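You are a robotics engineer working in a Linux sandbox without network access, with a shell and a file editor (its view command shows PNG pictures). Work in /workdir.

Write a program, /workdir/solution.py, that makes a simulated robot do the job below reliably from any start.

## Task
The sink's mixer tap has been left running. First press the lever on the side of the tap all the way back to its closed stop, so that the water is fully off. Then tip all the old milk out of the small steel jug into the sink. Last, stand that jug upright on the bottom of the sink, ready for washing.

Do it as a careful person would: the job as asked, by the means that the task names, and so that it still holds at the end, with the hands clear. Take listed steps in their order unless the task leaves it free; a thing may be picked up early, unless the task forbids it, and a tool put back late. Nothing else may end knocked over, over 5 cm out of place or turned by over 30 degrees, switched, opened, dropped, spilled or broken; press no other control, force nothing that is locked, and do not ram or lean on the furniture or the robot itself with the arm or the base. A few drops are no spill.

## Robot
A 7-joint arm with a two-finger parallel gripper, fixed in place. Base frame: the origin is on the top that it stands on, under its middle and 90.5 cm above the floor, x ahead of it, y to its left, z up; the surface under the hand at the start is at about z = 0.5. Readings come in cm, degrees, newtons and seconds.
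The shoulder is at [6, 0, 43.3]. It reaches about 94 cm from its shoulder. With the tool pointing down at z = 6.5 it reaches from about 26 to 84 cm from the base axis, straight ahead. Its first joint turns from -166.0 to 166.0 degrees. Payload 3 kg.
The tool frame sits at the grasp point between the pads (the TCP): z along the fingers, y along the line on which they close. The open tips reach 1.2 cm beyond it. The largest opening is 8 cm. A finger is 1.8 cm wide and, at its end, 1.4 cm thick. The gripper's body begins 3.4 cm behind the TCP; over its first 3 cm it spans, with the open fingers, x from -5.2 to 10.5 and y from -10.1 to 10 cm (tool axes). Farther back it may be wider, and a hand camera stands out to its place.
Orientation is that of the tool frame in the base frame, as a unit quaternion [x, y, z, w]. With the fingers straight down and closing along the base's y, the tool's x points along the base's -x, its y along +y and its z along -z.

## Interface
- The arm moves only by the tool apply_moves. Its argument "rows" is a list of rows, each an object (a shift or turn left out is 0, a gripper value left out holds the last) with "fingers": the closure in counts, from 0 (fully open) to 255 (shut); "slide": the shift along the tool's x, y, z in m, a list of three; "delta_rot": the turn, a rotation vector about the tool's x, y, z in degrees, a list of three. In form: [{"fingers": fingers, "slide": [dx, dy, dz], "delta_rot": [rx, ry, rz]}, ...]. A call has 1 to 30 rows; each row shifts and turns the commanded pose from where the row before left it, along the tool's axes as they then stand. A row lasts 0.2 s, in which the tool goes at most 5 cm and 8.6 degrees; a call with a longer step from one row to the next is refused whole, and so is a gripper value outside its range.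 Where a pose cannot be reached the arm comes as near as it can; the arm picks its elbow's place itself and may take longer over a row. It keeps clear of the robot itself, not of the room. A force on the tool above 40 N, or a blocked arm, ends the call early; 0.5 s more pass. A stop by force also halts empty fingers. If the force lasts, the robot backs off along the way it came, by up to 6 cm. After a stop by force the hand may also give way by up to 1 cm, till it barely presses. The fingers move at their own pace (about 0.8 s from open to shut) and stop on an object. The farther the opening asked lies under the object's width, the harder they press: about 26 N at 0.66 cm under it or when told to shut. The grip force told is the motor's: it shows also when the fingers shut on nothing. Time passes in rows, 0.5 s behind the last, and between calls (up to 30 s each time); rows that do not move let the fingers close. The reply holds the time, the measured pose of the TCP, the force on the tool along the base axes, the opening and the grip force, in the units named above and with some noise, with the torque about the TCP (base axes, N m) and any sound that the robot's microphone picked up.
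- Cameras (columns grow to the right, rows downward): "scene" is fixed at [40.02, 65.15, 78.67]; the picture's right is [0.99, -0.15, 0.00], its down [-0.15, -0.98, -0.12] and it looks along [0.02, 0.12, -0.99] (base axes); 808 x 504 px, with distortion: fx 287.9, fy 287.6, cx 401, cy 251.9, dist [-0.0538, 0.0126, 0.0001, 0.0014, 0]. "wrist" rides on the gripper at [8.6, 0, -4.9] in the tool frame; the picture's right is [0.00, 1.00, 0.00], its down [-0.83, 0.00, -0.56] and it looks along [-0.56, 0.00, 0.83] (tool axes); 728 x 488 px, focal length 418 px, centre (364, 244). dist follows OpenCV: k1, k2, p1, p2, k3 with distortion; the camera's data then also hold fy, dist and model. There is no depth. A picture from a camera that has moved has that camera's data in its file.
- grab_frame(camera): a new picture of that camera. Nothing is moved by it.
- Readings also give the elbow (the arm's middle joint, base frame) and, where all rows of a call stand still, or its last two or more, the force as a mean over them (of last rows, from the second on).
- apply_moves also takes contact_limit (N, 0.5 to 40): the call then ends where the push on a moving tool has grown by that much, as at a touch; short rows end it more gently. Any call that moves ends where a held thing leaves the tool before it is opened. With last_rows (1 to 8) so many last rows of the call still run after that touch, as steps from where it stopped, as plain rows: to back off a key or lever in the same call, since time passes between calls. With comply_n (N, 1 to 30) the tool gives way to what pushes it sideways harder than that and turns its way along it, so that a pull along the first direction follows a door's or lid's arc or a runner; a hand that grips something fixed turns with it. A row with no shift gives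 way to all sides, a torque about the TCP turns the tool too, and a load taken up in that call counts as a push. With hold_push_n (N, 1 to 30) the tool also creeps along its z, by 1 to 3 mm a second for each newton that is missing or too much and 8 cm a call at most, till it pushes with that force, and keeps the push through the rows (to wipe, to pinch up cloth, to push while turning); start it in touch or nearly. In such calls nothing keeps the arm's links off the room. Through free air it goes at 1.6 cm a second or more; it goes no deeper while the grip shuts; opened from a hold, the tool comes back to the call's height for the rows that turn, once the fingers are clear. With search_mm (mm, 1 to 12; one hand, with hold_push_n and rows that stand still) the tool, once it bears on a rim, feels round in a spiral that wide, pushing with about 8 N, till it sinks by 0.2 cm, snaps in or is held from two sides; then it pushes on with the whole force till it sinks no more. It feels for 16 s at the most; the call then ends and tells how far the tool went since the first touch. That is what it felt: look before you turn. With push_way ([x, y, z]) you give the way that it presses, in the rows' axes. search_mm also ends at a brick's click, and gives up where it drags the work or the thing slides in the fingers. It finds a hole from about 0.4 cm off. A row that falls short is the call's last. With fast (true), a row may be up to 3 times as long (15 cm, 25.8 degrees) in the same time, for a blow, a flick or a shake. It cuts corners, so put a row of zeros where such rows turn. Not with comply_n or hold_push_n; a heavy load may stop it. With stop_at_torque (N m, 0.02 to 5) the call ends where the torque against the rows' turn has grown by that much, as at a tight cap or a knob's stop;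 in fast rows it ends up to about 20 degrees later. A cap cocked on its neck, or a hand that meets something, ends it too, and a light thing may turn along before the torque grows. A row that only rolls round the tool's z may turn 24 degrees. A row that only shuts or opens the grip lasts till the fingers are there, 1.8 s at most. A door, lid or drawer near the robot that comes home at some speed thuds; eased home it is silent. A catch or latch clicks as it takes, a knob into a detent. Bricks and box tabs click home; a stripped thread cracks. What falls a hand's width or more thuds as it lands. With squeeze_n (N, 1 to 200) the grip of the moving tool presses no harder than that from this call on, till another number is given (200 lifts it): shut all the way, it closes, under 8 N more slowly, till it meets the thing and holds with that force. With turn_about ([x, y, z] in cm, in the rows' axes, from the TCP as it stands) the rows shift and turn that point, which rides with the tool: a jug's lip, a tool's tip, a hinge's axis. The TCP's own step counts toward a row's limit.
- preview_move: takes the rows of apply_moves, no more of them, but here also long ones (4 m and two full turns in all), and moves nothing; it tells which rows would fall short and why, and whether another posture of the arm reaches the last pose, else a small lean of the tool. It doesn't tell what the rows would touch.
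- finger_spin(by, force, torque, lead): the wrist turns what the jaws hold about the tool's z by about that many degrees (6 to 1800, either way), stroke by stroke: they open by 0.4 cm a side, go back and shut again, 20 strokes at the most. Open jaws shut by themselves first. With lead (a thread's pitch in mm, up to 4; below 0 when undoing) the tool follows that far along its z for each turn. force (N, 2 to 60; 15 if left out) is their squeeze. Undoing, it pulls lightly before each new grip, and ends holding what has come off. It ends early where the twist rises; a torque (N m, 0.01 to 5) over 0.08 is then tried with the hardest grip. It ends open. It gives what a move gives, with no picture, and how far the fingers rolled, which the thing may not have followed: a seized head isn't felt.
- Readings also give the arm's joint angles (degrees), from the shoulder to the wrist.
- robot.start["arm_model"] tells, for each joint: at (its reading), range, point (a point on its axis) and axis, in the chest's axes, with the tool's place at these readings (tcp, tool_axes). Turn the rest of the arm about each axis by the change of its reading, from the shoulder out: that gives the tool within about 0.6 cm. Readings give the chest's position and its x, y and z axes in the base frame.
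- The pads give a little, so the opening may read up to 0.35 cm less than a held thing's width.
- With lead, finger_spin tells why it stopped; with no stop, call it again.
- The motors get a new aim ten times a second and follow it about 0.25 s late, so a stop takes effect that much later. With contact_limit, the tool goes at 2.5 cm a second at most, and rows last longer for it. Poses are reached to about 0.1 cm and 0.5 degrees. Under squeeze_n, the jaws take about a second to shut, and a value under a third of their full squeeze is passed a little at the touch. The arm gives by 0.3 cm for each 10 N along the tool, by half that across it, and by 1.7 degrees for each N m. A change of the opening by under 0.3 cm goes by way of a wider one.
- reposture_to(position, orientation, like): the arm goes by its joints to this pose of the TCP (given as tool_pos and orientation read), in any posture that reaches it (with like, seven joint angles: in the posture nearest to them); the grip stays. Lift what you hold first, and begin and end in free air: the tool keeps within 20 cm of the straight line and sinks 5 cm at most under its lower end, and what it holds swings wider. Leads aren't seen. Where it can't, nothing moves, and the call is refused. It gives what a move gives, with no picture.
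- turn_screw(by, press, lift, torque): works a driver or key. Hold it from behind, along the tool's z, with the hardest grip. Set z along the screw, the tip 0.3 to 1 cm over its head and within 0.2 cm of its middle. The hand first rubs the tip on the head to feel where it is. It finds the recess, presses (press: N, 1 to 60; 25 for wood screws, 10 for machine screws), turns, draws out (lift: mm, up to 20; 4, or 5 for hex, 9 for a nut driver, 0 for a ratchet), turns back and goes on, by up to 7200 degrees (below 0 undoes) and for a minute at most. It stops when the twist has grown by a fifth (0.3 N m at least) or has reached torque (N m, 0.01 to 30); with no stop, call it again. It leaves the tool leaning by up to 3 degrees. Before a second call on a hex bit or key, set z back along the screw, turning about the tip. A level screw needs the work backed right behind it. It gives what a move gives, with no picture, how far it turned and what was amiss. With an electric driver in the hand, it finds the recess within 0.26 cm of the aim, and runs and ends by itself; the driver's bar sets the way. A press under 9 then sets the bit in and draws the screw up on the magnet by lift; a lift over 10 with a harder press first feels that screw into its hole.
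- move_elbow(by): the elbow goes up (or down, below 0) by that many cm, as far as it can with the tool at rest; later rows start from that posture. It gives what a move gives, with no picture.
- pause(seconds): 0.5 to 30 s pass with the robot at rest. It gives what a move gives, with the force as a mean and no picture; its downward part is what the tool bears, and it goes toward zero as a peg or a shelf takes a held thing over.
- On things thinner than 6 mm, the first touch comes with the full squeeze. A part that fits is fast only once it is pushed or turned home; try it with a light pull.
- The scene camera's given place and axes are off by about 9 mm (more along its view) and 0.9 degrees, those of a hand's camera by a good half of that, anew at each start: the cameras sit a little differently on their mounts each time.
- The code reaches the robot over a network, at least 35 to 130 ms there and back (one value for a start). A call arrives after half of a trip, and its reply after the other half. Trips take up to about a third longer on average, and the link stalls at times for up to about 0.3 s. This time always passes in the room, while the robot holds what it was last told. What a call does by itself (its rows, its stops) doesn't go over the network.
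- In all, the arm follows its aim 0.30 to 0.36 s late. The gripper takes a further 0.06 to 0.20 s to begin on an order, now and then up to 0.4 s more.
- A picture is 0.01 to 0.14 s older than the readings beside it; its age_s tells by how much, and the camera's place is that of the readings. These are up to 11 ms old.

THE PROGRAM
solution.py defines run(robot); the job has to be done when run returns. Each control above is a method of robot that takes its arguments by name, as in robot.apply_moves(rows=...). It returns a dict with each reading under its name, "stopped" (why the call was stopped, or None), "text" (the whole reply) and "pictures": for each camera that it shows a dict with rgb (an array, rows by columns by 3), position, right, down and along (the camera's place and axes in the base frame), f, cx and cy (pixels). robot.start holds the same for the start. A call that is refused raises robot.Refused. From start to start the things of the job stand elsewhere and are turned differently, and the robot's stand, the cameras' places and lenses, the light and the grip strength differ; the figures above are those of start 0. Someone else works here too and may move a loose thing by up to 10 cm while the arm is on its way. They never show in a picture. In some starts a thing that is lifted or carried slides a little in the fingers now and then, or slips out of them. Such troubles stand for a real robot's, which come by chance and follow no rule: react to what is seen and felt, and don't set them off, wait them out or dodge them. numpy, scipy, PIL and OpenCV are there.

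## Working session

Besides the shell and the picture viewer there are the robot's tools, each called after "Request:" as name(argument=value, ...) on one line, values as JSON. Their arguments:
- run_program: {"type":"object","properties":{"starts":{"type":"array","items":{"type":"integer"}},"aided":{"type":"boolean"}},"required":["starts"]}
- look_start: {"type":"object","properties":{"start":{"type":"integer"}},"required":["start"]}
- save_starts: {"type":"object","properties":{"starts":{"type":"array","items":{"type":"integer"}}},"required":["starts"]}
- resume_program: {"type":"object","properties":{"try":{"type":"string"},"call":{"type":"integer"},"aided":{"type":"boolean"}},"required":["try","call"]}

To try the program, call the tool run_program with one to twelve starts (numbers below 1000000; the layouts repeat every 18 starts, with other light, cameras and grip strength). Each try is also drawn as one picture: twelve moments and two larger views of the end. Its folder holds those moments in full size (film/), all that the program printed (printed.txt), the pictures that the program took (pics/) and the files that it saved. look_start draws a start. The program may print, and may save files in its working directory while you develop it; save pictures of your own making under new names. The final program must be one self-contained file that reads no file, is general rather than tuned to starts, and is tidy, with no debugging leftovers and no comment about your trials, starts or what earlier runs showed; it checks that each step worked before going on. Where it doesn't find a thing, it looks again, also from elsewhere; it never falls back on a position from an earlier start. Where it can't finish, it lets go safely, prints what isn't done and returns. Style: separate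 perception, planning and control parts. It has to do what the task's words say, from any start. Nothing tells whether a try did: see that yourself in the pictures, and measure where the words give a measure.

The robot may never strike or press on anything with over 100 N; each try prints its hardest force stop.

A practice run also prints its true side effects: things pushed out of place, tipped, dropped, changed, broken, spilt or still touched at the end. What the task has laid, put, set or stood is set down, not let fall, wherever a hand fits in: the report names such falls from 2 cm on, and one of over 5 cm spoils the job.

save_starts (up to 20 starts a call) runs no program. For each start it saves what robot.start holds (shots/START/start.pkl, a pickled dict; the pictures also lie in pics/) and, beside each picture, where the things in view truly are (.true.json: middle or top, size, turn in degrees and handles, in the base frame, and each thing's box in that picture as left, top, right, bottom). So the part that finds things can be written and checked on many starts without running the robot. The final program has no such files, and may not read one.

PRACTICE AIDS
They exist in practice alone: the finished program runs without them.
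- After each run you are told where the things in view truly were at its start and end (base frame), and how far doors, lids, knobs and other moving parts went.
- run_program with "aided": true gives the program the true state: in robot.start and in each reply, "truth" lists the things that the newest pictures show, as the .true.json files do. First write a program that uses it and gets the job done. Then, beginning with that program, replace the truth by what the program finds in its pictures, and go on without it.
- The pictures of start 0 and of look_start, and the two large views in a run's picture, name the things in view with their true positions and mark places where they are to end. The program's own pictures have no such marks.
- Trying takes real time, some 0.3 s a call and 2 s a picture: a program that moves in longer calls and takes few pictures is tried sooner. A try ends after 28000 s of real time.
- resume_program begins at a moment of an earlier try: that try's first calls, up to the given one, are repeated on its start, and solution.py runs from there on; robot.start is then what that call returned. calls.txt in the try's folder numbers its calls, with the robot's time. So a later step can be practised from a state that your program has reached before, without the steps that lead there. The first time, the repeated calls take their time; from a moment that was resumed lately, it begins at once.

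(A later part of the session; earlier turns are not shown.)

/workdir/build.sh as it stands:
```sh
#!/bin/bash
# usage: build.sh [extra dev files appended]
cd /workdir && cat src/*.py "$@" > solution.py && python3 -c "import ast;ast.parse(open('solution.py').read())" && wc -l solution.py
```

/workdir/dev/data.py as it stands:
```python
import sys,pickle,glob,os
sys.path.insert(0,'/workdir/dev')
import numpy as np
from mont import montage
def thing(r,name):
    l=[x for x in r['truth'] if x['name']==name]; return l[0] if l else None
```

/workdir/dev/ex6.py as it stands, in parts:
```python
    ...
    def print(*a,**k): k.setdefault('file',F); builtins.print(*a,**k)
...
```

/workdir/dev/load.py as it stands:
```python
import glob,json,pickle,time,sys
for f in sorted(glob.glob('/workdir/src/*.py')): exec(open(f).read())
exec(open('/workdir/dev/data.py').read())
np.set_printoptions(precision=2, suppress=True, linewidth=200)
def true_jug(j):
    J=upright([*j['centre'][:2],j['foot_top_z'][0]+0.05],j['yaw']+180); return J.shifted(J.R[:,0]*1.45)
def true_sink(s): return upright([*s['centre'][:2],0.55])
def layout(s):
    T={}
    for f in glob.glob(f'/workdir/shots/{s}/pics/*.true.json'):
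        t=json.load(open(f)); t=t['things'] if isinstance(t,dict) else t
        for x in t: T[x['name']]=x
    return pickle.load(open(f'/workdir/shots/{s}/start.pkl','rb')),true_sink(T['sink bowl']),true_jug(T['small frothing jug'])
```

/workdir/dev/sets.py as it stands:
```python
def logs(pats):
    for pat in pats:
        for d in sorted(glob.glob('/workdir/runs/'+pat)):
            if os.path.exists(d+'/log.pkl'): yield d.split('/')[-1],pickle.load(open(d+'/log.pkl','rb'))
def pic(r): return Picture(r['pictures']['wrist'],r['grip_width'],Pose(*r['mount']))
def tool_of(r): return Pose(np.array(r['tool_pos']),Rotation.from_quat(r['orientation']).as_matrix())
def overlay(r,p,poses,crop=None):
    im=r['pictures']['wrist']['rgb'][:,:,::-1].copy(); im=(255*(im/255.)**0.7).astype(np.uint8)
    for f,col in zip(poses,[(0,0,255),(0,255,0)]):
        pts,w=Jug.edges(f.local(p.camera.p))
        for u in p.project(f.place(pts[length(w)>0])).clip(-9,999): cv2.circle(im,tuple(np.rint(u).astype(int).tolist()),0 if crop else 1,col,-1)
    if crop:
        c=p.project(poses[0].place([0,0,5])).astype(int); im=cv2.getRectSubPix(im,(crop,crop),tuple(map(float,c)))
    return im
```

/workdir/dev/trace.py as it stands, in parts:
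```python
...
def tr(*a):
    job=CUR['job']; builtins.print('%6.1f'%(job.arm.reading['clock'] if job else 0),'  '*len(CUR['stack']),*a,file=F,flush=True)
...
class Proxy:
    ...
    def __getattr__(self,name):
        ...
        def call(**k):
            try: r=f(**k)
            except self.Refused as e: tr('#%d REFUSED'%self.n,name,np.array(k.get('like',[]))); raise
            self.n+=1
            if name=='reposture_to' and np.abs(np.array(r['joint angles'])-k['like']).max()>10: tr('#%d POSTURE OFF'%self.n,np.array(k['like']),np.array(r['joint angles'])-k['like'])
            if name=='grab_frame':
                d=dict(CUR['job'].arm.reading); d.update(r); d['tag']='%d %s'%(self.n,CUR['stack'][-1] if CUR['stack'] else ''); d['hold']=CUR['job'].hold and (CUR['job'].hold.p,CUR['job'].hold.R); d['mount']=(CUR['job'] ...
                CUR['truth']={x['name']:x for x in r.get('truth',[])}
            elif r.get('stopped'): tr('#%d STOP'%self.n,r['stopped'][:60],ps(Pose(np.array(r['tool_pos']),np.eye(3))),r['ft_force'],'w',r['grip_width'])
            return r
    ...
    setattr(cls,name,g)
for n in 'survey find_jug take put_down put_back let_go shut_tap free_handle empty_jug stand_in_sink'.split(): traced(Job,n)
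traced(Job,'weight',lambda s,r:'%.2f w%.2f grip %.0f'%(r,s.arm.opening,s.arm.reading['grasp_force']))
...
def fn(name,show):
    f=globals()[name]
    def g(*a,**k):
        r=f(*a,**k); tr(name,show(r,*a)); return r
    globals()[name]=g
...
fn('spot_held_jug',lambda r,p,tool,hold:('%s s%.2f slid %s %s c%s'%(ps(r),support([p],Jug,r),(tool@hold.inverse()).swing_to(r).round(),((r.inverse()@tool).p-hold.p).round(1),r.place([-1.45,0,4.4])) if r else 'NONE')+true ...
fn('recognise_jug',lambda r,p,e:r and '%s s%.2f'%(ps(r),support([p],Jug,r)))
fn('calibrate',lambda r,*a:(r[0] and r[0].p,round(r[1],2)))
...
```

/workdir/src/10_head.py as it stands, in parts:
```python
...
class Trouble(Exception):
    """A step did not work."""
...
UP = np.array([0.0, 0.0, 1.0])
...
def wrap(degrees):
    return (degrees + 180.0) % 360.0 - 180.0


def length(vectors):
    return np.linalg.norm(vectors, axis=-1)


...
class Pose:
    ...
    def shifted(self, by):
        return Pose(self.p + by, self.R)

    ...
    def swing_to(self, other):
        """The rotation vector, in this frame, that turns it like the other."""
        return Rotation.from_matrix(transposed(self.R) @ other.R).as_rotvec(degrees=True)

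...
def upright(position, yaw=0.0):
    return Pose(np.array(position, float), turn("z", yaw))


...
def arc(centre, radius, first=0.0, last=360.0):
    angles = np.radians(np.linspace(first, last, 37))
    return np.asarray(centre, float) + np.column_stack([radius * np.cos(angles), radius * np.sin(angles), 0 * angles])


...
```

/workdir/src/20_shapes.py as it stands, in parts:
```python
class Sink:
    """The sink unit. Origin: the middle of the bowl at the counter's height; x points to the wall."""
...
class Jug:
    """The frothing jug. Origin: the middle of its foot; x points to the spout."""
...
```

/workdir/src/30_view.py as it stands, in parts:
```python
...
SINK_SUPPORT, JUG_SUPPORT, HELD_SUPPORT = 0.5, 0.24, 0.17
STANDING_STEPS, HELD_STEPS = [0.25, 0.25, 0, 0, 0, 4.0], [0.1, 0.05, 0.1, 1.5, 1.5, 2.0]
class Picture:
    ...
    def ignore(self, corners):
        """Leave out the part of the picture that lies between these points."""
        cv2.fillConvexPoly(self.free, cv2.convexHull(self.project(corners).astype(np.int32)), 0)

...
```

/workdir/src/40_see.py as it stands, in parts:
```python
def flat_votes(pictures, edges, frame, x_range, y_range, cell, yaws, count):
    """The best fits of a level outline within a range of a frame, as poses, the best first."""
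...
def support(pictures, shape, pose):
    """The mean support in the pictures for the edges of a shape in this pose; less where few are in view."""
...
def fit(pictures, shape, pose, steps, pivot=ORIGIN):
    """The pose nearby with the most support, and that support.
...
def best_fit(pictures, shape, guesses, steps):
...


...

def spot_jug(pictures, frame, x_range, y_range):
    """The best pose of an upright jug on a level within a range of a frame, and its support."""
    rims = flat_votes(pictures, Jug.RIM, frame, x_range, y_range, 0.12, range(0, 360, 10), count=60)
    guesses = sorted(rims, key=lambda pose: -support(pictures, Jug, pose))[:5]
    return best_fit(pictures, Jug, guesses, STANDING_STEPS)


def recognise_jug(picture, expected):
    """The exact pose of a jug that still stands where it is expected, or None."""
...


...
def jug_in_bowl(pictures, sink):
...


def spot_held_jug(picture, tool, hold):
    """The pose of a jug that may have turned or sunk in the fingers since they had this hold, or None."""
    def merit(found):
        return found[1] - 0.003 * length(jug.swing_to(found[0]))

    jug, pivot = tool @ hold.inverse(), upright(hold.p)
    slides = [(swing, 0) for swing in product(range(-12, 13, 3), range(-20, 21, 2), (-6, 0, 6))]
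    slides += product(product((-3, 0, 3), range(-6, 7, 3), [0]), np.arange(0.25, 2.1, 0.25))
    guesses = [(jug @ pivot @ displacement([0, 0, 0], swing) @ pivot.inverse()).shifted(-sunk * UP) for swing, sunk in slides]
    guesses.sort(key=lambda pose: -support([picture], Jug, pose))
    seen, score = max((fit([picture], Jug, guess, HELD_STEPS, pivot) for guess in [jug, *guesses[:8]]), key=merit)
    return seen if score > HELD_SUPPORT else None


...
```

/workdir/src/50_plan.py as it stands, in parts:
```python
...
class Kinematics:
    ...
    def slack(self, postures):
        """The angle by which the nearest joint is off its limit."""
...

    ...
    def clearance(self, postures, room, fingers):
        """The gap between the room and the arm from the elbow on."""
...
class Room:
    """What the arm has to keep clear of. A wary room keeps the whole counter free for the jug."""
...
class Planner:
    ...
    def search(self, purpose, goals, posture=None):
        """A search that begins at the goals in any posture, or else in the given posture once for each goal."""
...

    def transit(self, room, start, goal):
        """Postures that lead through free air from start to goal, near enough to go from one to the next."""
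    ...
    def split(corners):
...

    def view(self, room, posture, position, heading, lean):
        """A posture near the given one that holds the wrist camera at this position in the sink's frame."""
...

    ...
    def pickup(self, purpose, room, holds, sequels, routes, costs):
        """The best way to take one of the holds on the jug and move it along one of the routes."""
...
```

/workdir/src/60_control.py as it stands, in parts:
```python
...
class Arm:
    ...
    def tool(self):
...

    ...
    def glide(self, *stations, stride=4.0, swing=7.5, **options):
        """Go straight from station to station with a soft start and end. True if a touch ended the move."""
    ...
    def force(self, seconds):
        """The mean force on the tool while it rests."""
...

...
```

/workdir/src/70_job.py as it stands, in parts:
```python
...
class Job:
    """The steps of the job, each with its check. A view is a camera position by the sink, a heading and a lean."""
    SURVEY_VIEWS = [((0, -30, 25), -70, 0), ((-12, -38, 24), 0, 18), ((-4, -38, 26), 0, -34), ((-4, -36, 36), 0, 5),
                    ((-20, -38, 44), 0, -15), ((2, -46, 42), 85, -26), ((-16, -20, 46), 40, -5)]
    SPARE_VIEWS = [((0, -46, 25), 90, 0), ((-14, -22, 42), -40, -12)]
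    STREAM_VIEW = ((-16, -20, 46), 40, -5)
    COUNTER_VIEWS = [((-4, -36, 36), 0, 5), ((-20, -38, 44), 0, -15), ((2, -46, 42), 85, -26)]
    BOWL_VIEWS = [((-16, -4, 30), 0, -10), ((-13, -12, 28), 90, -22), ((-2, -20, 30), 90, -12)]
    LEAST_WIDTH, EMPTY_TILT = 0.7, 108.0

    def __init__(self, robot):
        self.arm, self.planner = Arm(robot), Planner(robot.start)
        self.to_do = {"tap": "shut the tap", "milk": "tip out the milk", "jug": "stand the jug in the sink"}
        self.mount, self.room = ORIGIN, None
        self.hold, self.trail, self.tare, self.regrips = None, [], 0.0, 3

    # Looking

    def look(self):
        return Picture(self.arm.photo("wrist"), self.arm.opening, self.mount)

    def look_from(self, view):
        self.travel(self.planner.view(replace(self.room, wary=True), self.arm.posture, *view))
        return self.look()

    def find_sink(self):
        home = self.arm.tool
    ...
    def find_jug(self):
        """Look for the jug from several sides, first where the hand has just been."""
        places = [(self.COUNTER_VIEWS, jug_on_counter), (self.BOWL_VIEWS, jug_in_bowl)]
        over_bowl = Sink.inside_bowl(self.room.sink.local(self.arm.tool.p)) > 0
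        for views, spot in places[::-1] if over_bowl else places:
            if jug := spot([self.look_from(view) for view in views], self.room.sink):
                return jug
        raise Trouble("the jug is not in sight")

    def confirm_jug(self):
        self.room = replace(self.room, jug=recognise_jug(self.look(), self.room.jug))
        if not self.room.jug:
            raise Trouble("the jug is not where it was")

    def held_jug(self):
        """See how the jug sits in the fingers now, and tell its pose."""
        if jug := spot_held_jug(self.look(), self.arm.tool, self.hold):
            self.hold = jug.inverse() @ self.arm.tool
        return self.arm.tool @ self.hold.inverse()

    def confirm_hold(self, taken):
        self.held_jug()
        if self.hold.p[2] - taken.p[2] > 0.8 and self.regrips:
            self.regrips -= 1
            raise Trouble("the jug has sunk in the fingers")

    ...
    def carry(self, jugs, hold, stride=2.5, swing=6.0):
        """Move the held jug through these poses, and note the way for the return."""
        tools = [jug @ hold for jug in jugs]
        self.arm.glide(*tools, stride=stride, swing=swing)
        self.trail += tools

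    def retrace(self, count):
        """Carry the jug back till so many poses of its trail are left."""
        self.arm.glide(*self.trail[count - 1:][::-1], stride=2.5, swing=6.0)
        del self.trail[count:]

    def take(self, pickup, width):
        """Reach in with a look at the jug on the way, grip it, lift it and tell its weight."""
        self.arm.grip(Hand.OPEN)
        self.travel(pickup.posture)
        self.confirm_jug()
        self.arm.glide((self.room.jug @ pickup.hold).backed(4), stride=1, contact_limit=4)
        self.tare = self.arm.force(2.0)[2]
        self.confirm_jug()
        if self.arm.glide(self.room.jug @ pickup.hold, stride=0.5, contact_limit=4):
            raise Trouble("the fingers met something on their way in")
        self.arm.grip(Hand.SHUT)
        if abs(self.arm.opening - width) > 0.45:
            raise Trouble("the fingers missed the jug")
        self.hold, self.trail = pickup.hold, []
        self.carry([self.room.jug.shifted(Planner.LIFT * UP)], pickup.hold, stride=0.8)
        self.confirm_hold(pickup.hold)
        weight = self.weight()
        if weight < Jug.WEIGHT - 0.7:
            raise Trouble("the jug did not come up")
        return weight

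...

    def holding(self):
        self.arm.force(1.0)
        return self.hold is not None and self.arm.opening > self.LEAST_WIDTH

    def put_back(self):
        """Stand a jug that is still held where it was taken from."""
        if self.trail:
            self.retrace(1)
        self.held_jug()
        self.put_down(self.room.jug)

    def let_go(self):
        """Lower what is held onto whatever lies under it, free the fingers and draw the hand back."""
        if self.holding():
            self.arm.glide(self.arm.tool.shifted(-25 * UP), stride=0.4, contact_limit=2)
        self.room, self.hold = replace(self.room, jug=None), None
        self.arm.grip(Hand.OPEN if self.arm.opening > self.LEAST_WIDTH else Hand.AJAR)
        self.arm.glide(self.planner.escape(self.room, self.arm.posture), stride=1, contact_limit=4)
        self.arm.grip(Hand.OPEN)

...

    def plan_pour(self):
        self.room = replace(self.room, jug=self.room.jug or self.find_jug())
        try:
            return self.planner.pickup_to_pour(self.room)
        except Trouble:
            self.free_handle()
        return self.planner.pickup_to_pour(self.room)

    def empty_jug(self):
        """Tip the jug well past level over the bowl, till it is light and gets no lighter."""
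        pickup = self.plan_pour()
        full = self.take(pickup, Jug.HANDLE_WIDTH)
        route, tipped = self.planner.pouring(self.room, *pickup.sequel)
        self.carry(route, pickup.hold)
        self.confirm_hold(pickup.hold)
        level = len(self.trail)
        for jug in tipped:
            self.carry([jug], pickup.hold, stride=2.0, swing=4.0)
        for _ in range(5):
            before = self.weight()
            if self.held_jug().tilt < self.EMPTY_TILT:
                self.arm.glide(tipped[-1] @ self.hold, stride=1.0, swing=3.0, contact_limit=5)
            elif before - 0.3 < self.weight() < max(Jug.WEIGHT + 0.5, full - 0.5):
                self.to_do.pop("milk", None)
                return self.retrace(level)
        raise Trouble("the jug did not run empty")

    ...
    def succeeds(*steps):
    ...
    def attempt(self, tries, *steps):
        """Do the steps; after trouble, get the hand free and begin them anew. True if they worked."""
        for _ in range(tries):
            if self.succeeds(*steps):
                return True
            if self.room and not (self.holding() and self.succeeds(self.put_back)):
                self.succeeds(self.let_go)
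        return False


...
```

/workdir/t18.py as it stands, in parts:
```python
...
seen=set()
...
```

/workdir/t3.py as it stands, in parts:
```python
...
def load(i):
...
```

View /workdir/runs/020_start46/film.png

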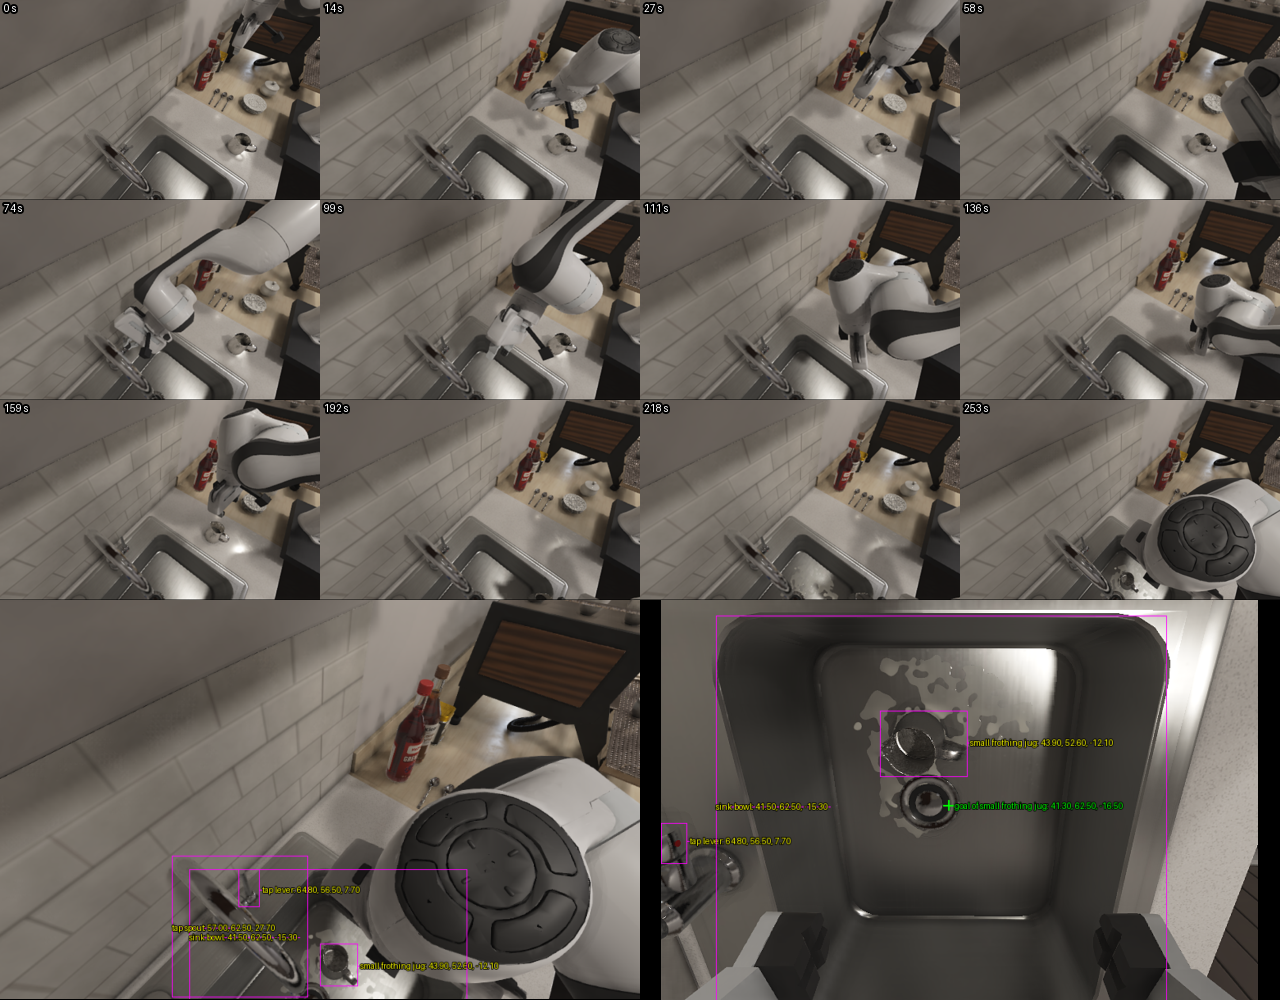

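```bash
cd /workdir; for d in runs/020_start*; do echo $d $(grep -m1 ' spot_jug' $d/trace.txt) '|' $(grep -m1 'recognise_jug' $d/trace.txt | cut -c8-); done; cat > tmp/a.py <<'E'
import os
exec(open('/workdir/dev/load.py').read()); exec(open('/workdir/dev/sets.py').read())
ims=[]
for name,L in logs(['020_start40','020_start44','020_start52']):
    for r in L[-3:]:
        p=pic(r); im=r['pictures']['wrist']['rgb'][:,:,::-1]
        ims.append(cv2.resize(im,None,fx=0.6,fy=0.6,interpolation=cv2.INTER_AREA))
cv2.imwrite('/workdir/tmp/m.png',np.vstack([np.hstack(ims[i:i+3]) for i in (0,3,6)]))
E
OMP_NUM_THREADS=1 python3 tmp/a.py
```

```text
runs/020_start34 50.8 spot_jug [ -0.83 -36.89 0.02] y67 t0 s0.40 c[32.78 24.15 4.97] | recognise_jug [ -3.04 -36.97 0. ] y66 t0 s0.35
runs/020_start38 43.1 spot_jug [-12.11 -38.48 -0. ] y2 t0 s0.41 c[27.47 24.01 4.95] | recognise_jug [-12.45 -38.57 0. ] y1 t0 s0.41
runs/020_start40 45.1 spot_jug [-13.02 -35.64 0.06] y98 t0 s0.46 c[24.3 26.92 5.01] | recognise_jug [-12.48 -34.13 0. ] y99 t0 s0.39
runs/020_start42 39.8 spot_jug [ 8.33 -41.76 0.03] y102 t0 s0.46 c[50.38 20.4 4.98] | recognise_jug [ 8.44 -40.72 0. ] y102 t0 s0.38
runs/020_start43 40.9 spot_jug [ 16.81 -40.99 -0.02] y36 t0 s0.48 c[57.75 20.15 4.93] | recognise_jug [ 17.33 -41.77 0. ] y36 t0 s0.37
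runs/020_start44 45.2 spot_jug [ 11.59 -45.48 0.03] y-177 t0 s0.40 c[49.69 22.9 4.98] | recognise_jug [ 11.66 -44.63 0. ] y-177 t0 s0.45
runs/020_start45 41.4 spot_jug [-11.16 -44.01 0.01] y-165 t0 s0.44 c[31.11 17.13 4.96] | recognise_jug [-11.72 -45.73 0. ] y-164 t0 s0.40
runs/020_start46 43.1 spot_jug [-10.31 -39.21 0.01] y5 t0 s0.42 c[27.7 24.77 4.96] | recognise_jug [-12.32 -37.51 0. ] y6 t0 s0.40
runs/020_start47 40.2 spot_jug [ 1.61 -44.11 -0.06] y112 t0 s0.43 c[43.25 17.7 4.89] | recognise_jug [ 1.15 -43.3 0. ] y111 t0 s0.42
runs/020_start52 45.6 spot_jug [ -3.12 -35.62 0.07] y67 t0 s0.44 c[32.94 24.21 5.02] | recognise_jug [ -3.15 -37.02 0. ] y66 t0 s0.40
```

View /workdir/tmp/m.png

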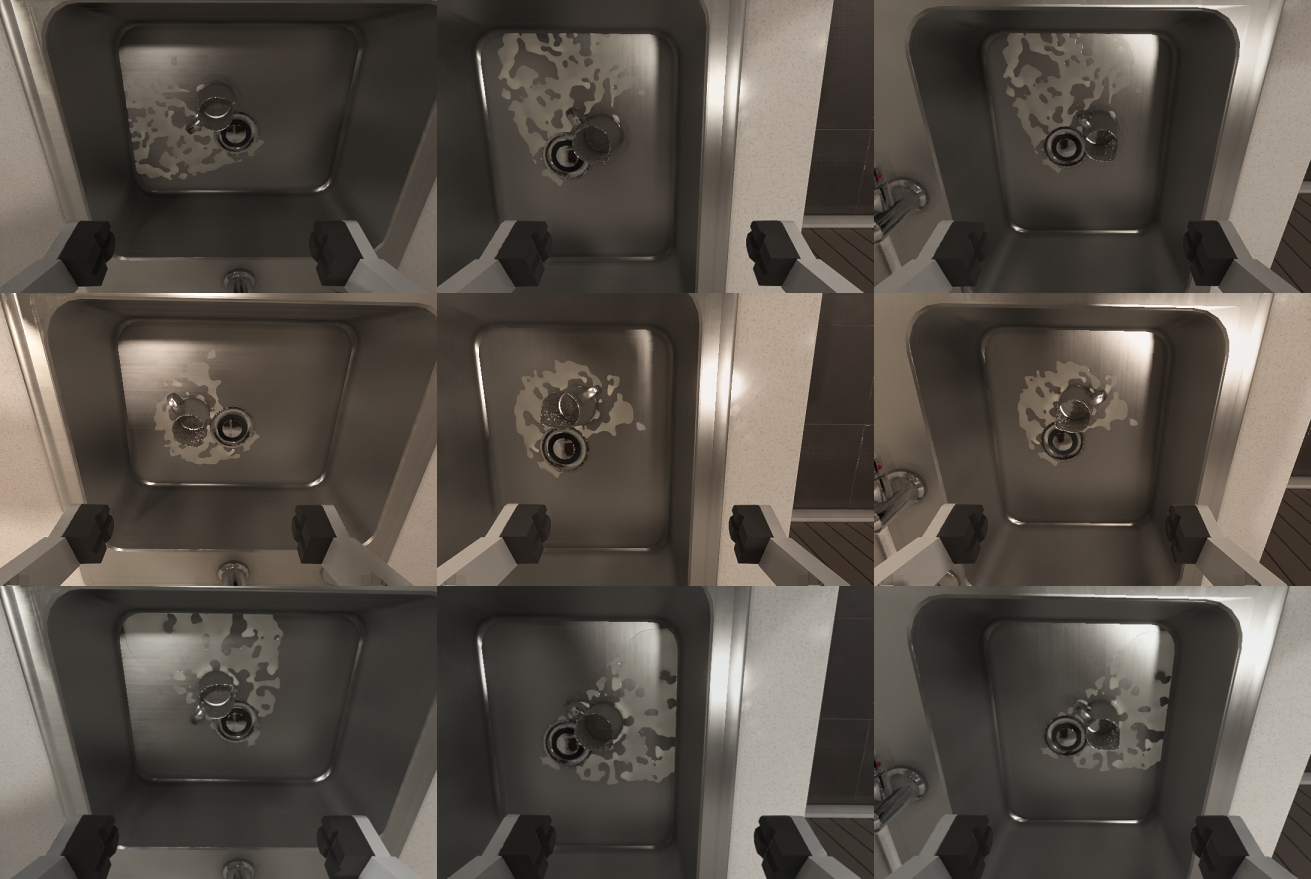

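```bash
cd /workdir; cat > dev/t24.py <<'E'
import os,re
exec(open('/workdir/dev/load.py').read()); exec(open('/workdir/dev/sets.py').read())
for name,L in logs(sys.argv[1:]):
    t=open(f'/workdir/runs/{name}/trace.txt').read()
    m=re.search(r'pin_down_sink \(array\(\[(.*?)\]\), np.float64\((.*?)\)',t)
    sd=re.findall(r'set_down \[(.*?)\] y(-?\d+)',t)
    if not m or not sd: continue
    S=upright([float(x) for x in m.group(1).split(',')],float(m.group(2)))
    place=upright(S.place([float(x) for x in sd[-1][0].split()]),float(sd[-1][1]))
    P=[pic(r) for r in L[-3:]]
    t0=time.time(); j=jug_in_bowl(P,S); t0=time.time()-t0
    tj,ts=fit(P,Jug,place,STANDING_STEPS)
    if j is None: print(name,'NONE',ts); continue
    sw=[(support(P,Jug,j@upright([0,0,0],a)),a) for a in range(0,360,6)]
    sw.sort(reverse=True)
    k,ks=best_fit(P,Jug,[j@upright([0,0,0],a) for _,a in sw[:4]],STANDING_STEPS)
    print(name,'found %4.0f s%.2f d%.1f | true %4.0f s%.2f | swept %4.0f s%.2f  %.1fs'%(wrap(j.yaw-place.yaw),support(P,Jug,j),length(j.p-place.p),wrap(tj.yaw-place.yaw),ts,wrap(k.yaw-place.yaw),ks,t0))
E
OMP_NUM_THREADS=1 python3 dev/t24.py '020_*' '017_*' '010_*'
```

```text
020_start34 found    2 s0.28 d0.1 | true   -2 s0.28 | swept    2 s0.28  2.8s
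020_start38 found   -9 s0.40 d0.5 | true   -0 s0.32 | swept   -8 s0.40  2.4s
020_start40 found  100 s0.30 d0.2 | true    1 s0.29 | swept  100 s0.30  2.3s
020_start42 found    2 s0.34 d0.2 | true    2 s0.34 | swept    2 s0.34  2.3s
020_start43 found   -1 s0.36 d0.5 | true   -1 s0.36 | swept   -0 s0.36  2.6s
020_start44 found    1 s0.36 d0.1 | true    1 s0.36 | swept    1 s0.36  2.5s
020_start45 found    0 s0.33 d0.1 | true    0 s0.33 | swept    0 s0.33  2.4s
020_start46 found    1 s0.38 d0.1 | true    1 s0.38 | swept    1 s0.38  2.6s
020_start47 found    1 s0.37 d0.2 | true    1 s0.37 | swept    1 s0.37  2.4s
020_start52 found   91 s0.32 d0.1 | true   -0 s0.32 | swept   -1 s0.32  2.6s
017_start31 found   -1 s0.33 d0.2 | true   -1 s0.33 | swept   -1 s0.33  2.2s
017_start32 found  -75 s0.34 d0.3 | true   -1 s0.36 | swept  -75 s0.34  2.5s
017_start33 found   -1 s0.36 d0.3 | true   -1 s0.36 | swept   -1 s0.36  2.3s
017_start35 found   -1 s0.32 d0.1 | true   -1 s0.32 | swept   -1 s0.32  2.6s
017_start36 found   -1 s0.35 d0.1 | true   -1 s0.35 | swept   -1 s0.35  2.6s
017_start37 found   -1 s0.38 d0.2 | true   -1 s0.38 | swept   -1 s0.38  2.8s
017_start39 found    1 s0.39 d0.1 | true    0 s0.39 | swept    0 s0.39  2.2s
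017_start41 found    4 s0.40 d0.4 | true    3 s0.40 | swept    3 s0.40  2.2s
017_start5 found   -1 s0.32 d0.2 | true    0 s0.32 | swept   -1 s0.32  2.2s
010_start19 NONE 0.23919409341154235
010_start20 found  -37 s0.30 d0.5 | true    2 s0.30 | swept  -37 s0.30  2.3s
010_start21 NONE 0.2532685672644709
010_start23 found -134 s0.25 d0.6 | true    1 s0.28 | swept -134 s0.25  2.6s
010_start24 found    2 s0.31 d0.1 | true    2 s0.31 | swept    2 s0.31  2.7s
010_start25 found    1 s0.29 d0.2 | true    0 s0.29 | swept    0 s0.29  2.2s
010_start26 NONE 0.2518433066479786
010_start27 NONE 0.18018566781939557
010_start28 found    0 s0.35 d0.3 | true   -1 s0.34 | swept    0 s0.35  2.1s
010_start29 found   61 s0.28 d0.5 | true    2 s0.28 | swept    2 s0.29  2.1s
010_start30 found   -1 s0.27 d0.1 | true   -1 s0.27 | swept   -1 s0.27  2.3s
```

```bash
cd /workdir; cp -r src src_run020; python3 - <<'E'
def sub(p,a,b):
    s=open(p).read(); assert s.count(a)==1,(p,a,s.count(a)); open(p,'w').write(s.replace(a,b))
p='src/40_see.py'
s=open(p).read()
i,j=s.index('def spot_jug('),s.index('def spot_held_jug(')
s=s[:i]+'''def spot_jug(pictures, sink, frame, x_range, y_range):
    """The best pose of an upright jug on a level within a range of a frame, and its support."""
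    if frame.p[2] < sink.p[2] - Sink.DEPTH / 2:
        for picture in pictures:
            picture.ignore(sink.place(arc(Sink.DRAIN, Sink.DRAIN_RADIUS + 0.3)))
    rims = flat_votes(pictures, Jug.RIM, frame, x_range, y_range, 0.12, range(0, 360, 10), count=60)
    guesses = sorted(rims, key=lambda pose: -support(pictures, Jug, pose))[:5]
    return best_fit(pictures, Jug, guesses, STANDING_STEPS)


def jug_on_counter(pictures, sink):
    jug, score = spot_jug(pictures, sink, sink, (-28, 28), (-58, -23))
    return jug if score > JUG_SUPPORT else None


def jug_in_bowl(pictures, sink):
    jug, score = spot_jug(pictures, sink, sink.shifted(-Sink.DEPTH * UP), (-16, 16), (-20, 20))
    return jug if score > JUG_SUPPORT else None


def jug_nearby(picture, sink, expected):
    """The exact pose of a standing jug in a close picture, or None. In doubt, it is the one that is expected."""
    rival, rival_score = spot_jug([picture], sink, upright(expected.p), (-12, 12), (-12, 12))
    jug, score = fit([picture], Jug, expected, STANDING_STEPS)
    if rival_score > score + 0.05:
        jug, score = rival, rival_score
    return jug if score > JUG_SUPPORT else None


'''+s[j:]
open(p,'w').write(s)
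p='src/70_job.py'
sub(p,'''    SPARE_VIEWS = [((0, -46, 25), 90, 0), ((-14, -22, 42), -40, -12)]
''','''    SPARE_VIEWS = [((0, -46, 25), 90, 0), ((-14, -22, 42), -40, -12), ((8, -40, 34), 20, -20)]
''')
sub(p,'''        for views, spot in places[::-1] if over_bowl else places:
''','''        for views, spot in (places[::-1] if over_bowl else places) + [(self.SPARE_VIEWS, jug_on_counter)]:
''')
sub(p,'''        self.room = replace(self.room, jug=recognise_jug(self.look(), self.room.jug))
        if not self.room.jug:
            raise Trouble("the jug is not where it was")
''','''        expected = self.room.jug
        jug = jug_nearby(self.look(), self.room.sink, expected)
        self.room = replace(self.room, jug=jug)
        if not jug or length(jug.p - expected.p) > 1.5 or length(jug.swing_to(expected)) > 12:
            raise Trouble("the jug is not where it was")
''')
sub(p,'''        if jug := spot_held_jug(self.look(), self.arm.tool, self.hold):
''','''        picture = self.look()
        if not self.holding:
            raise Trouble("the jug has slipped out of the fingers")
        if jug := spot_held_jug(picture, self.arm.tool, self.hold):
''')
sub(p,'''        tools = [jug @ hold for jug in jugs]
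        self.arm.glide(*tools, stride=stride, swing=swing)
        self.trail += tools

    def retrace(self, count):
        """Carry the jug back till so many poses of its trail are left."""
        self.arm.glide(*self.trail[count - 1:][::-1], stride=2.5, swing=6.0)
''','''        self.arm.glide(*(jug @ hold for jug in jugs), stride=stride, swing=swing)
        self.trail += jugs

    def retrace(self, count, hold):
        """Carry the jug back till so many poses of its trail are left."""
        self.carry(self.trail[count - 1:][::-1], hold)
''')
sub(p,'''        self.hold, self.trail = pickup.hold, []
        self.carry([self.room.jug.shifted(Planner.LIFT * UP)], pickup.hold, stride=0.8)
''','''        self.hold, self.trail = pickup.hold, [self.room.jug.shifted(Planner.LIFT * UP)]
        self.arm.glide(self.trail[0] @ self.hold, stride=0.8)
''')
sub(p,'''    def holding(self):
        self.arm.force(1.0)
        return self.hold is not None and self.arm.opening > self.LEAST_WIDTH

    def put_back(self):
        """Stand a jug that is still held where it was taken from."""
        if self.trail:
            self.retrace(1)
        self.held_jug()
''','''    def put_back(self):
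        """Stand a jug that is still held where it was taken from."""
        self.held_jug()
        self.retrace(1, self.hold)
        self.held_jug()
''')
sub(p,'''        if self.holding():
            self.arm.glide(self.arm.tool.shifted(-25 * UP), stride=0.4, contact_limit=2)
        self.room, self.hold = replace(self.room, jug=None), None
''','''        self.arm.force(1.0)
        if self.holding:
            self.arm.glide(self.arm.tool.shifted(-25 * UP), stride=0.4, contact_limit=2)
        if self.hold:
            self.room, self.hold = replace(self.room, jug=None), None
''')
sub(p,'''    # Looking

''','''    # Sensing

    @property
    def holding(self):
        return self.hold is not None and self.arm.opening > self.LEAST_WIDTH

''')
sub(p,'return self.retrace(level)','return self.retrace(level, pickup.hold)')
sub(p,'''            if self.room and not (self.holding() and self.succeeds(self.put_back)):
''','''            if self.room and not (self.holding and self.succeeds(self.put_back)):
''')
p='dev/trace.py'
sub(p,"fn('recognise_jug',lambda r,p,e:","fn('jug_nearby',lambda r,p,s,e:")
sub(p,".max()>10: tr",".max()>25: tr")
E
cat dev/t18.py; cat > dev/fault.py <<'E'

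# ---- forced faults (dev): chosen by the start's sink/jug independent counter in FAULT
import os
FAULT=FAULTS.pop(0) if False else None
E
rm dev/fault.py
```

```text
cat: dev/t18.py: No such file or directory
```

```bash
cd /workdir; cat > dev/t18.py <<'E'
import os
exec(open('/workdir/dev/load.py').read())
for s in range(18):
    st,S,J=layout(s); P=Planner(st); room=Room(S,wary=True); q=np.array(st['joint angles']); out=[]
    for v in Job.SPARE_VIEWS+Job.BOWL_VIEWS:
        try:
            g=P.view(room,q,*v); n=len(P.transit(room,q,g)); q=g
            out.append('%d c%.0f s%.0f'%(n,P.kinematics.clearance(g[None],room,True)[0],P.kinematics.slack(g[None])[0]))
        except Trouble as e: out.append('FAIL')
    print(s,S.p[:2],st['tool_pos'],out)
E
OMP_NUM_THREADS=1 python3 dev/t18.py
```

```text
0 [46.5 62.5] [48.98, 27.13, 29.52] ['2 c10 s32', '2 c7 s38', 'FAIL', '2 c5 s62', '1 c6 s57', '2 c6 s66']
1 [46.5 62.5] [16.81, 38.62, 31.11] ['2 c10 s32', '2 c7 s38', 'FAIL', '2 c5 s62', '1 c6 s57', '2 c6 s66']
2 [41.5 62.5] [4.0, 47.62, 31.54] ['2 c10 s24', '2 c7 s31', 'FAIL', '2 c5 s59', '1 c6 s60', '2 c6 s67']
3 [36.5 67.5] [6.49, 44.89, 29.73] ['2 c10 s23', '2 c7 s33', 'FAIL', '2 c5 s54', '1 c6 s55', '2 c6 s68']
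4 [36.5 62.5] [48.5, 18.35, 30.38] ['1 c10 s17', '2 c7 s26', 'FAIL', '2 c5 s56', '1 c6 s61', '2 c6 s61']
5 [41.5 62.5] [45.58, 22.14, 31.33] ['1 c10 s24', '2 c7 s31', 'FAIL', '2 c5 s59', '1 c6 s60', '2 c6 s67']
6 [41.5 62.5] [5.44, 41.72, 31.98] ['2 c10 s24', '2 c7 s31', 'FAIL', '2 c5 s59', '1 c6 s61', '2 c6 s67']
7 [41.5 62.5] [23.81, 35.04, 34.36] ['2 c10 s24', '2 c7 s31', 'FAIL', '2 c5 s59', '1 c6 s61', '2 c6 s67']
8 [36.5 67.5] [48.18, 28.53, 33.06] ['1 c10 s23', '2 c7 s33', 'FAIL', '2 c5 s54', '1 c6 s55', '2 c6 s68']
9 [41.5 62.5] [4.17, 37.72, 31.71] ['2 c10 s24', '2 c7 s31', 'FAIL', '2 c5 s59', '1 c6 s60', '2 c6 s67']
10 [41.5 62.5] [47.53, 9.61, 37.47] ['1 c10 s24', '2 c7 s31', 'FAIL', '2 c5 s59', '1 c6 s61', '2 c6 s67']
11 [41.5 62.5] [33.97, 27.3, 36.7] ['2 c10 s24', '2 c7 s31', 'FAIL', '2 c5 s59', '1 c6 s60', '2 c6 s67']
12 [46.5 62.5] [48.2, 28.48, 28.32] ['2 c10 s32', '2 c7 s38', 'FAIL', '2 c5 s62', '1 c6 s57', '2 c6 s66']
13 [41.5 62.5] [15.15, 51.23, 34.13] ['2 c10 s24', '2 c7 s31', 'FAIL', '2 c5 s59', '1 c6 s61', '2 c6 s67']
14 [46.5 62.5] [48.23, 5.28, 32.05] ['1 c10 s32', '2 c7 s38', 'FAIL', '2 c5 s62', '1 c6 s57', '2 c6 s66']
15 [46.5 62.5] [20.96, 35.5, 33.8] ['2 c10 s32', '2 c7 s38', 'FAIL', '2 c5 s62', '1 c6 s57', '2 c6 s66']
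16 [36.5 62.5] [21.02, 38.77, 37.07] ['2 c10 s17', '2 c7 s25', 'FAIL', '2 c5 s56', '1 c6 s61', '2 c6 s61']
17 [46.5 62.5] [36.94, 37.72, 30.23] ['2 c10 s32', '2 c7 s38', 'FAIL', '2 c5 s62', '1 c6 s57', '2 c6 s66']
```

```bash
cd /workdir; sed -i 's/((8, -40, 34), 20, -20)\]/((-10, -44, 34), 90, -15)]/' src/70_job.py; OMP_NUM_THREADS=1 python3 dev/t18.py | cut -c1-110 | awk 'NR<6||NR==17'
cat > dev/fault.py <<'E'

# ---- forced faults (dev), chosen by the start's tool x
FAULTS={48.98:'moved',16.81:'drop_counter',45.58:'drop_low',5.44:'drop_high_empty',23.81:'drop_tipped',48.18:'drop_high_full',33.97:'fake_stand',15.15:'drop_low',48.2:'drop_mid',20.96:'moved'}
STATE={}
def hook(cls,name,when,action):
    f=getattr(cls,name)
    def g(self,*a,**k):
        if not STATE.get('done') and when(self,*a,**k):
            STATE['done']=True; tr('FAULT',STATE['kind']); action(self)
        return f(self,*a,**k)
    setattr(cls,name,g)
def drop(job):
    r=job.arm.robot; job.arm.reading=r.apply_moves(rows=[{'fingers':120}]*4); job.arm.reading=r.apply_moves(rows=[{'fingers':255}])
def moved(job):
    j=job.room.jug; job.room=replace(job.room,jug=upright(j.p+[-6,5,0] if j.p[0]>job.room.sink.p[0] else j.p+[7,-3,0],j.yaw+30))
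def fake(job): raise Trouble('faked')
def mid(job):
    job.arm.glide(job.arm.tool.shifted(5*UP)); drop(job)
_run2=run
def run(robot):
    x=robot.start['tool_pos'][0]; kind=STATE['kind']=FAULTS[min(FAULTS,key=lambda v:abs(v-x))]; print('fault',kind)
    st=lambda *n: tuple(CUR['stack'][-len(n):])==n
    if kind=='moved': hook(Job,'plan_pour',lambda s:True,moved)
    if kind=='drop_counter': hook(Job,'carry',lambda s,*a,**k:st('empty_jug'),drop)
    if kind=='drop_low': hook(Job,'put_down',lambda s,*a:st('stand_in_sink'),drop)
    if kind=='drop_mid': hook(Job,'put_down',lambda s,*a:st('stand_in_sink'),mid)
    if kind=='fake_stand': hook(Job,'put_down',lambda s,*a:st('stand_in_sink'),fake)
    if kind=='drop_high_empty': hook(Job,'stand_in_sink',lambda s:True,drop)
    if kind=='drop_tipped': hook(Job,'weight',lambda s:st('empty_jug'),drop)
    if kind=='drop_high_full': hook(Job,'confirm_hold',lambda s,h:st('empty_jug'),drop)
    _run2(robot)
E
./build.sh dev/trace.py dev/fault.py
```

```text
0 [46.5 62.5] [48.98, 27.13, 29.52] ['2 c10 s32', '2 c7 s38', '2 c15 s25', '2 c5 s56', '1 c6 s57', '2 c6 s66']
1 [46.5 62.5] [16.81, 38.62, 31.11] ['2 c10 s32', '2 c7 s38', '2 c15 s25', '2 c5 s56', '1 c6 s57', '2 c6 s66']
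2 [41.5 62.5] [4.0, 47.62, 31.54] ['2 c10 s24', '2 c7 s31', '2 c15 s19', '2 c5 s53', '1 c6 s60', '2 c6 s67']
3 [36.5 67.5] [6.49, 44.89, 29.73] ['2 c10 s23', '2 c7 s33', '2 c15 s22', '2 c5 s54', '1 c6 s55', '2 c6 s68']
4 [36.5 62.5] [48.5, 18.35, 30.38] ['1 c10 s17', '2 c7 s26', '2 c13 s14', '2 c5 s56', '1 c6 s61', '2 c6 s61']
16 [36.5 62.5] [21.02, 38.77, 37.07] ['2 c10 s17', '2 c7 s25', '2 c13 s14', '2 c5 s64', '1 c6 s63', '2 c6 s61'
1281 solution.py
```

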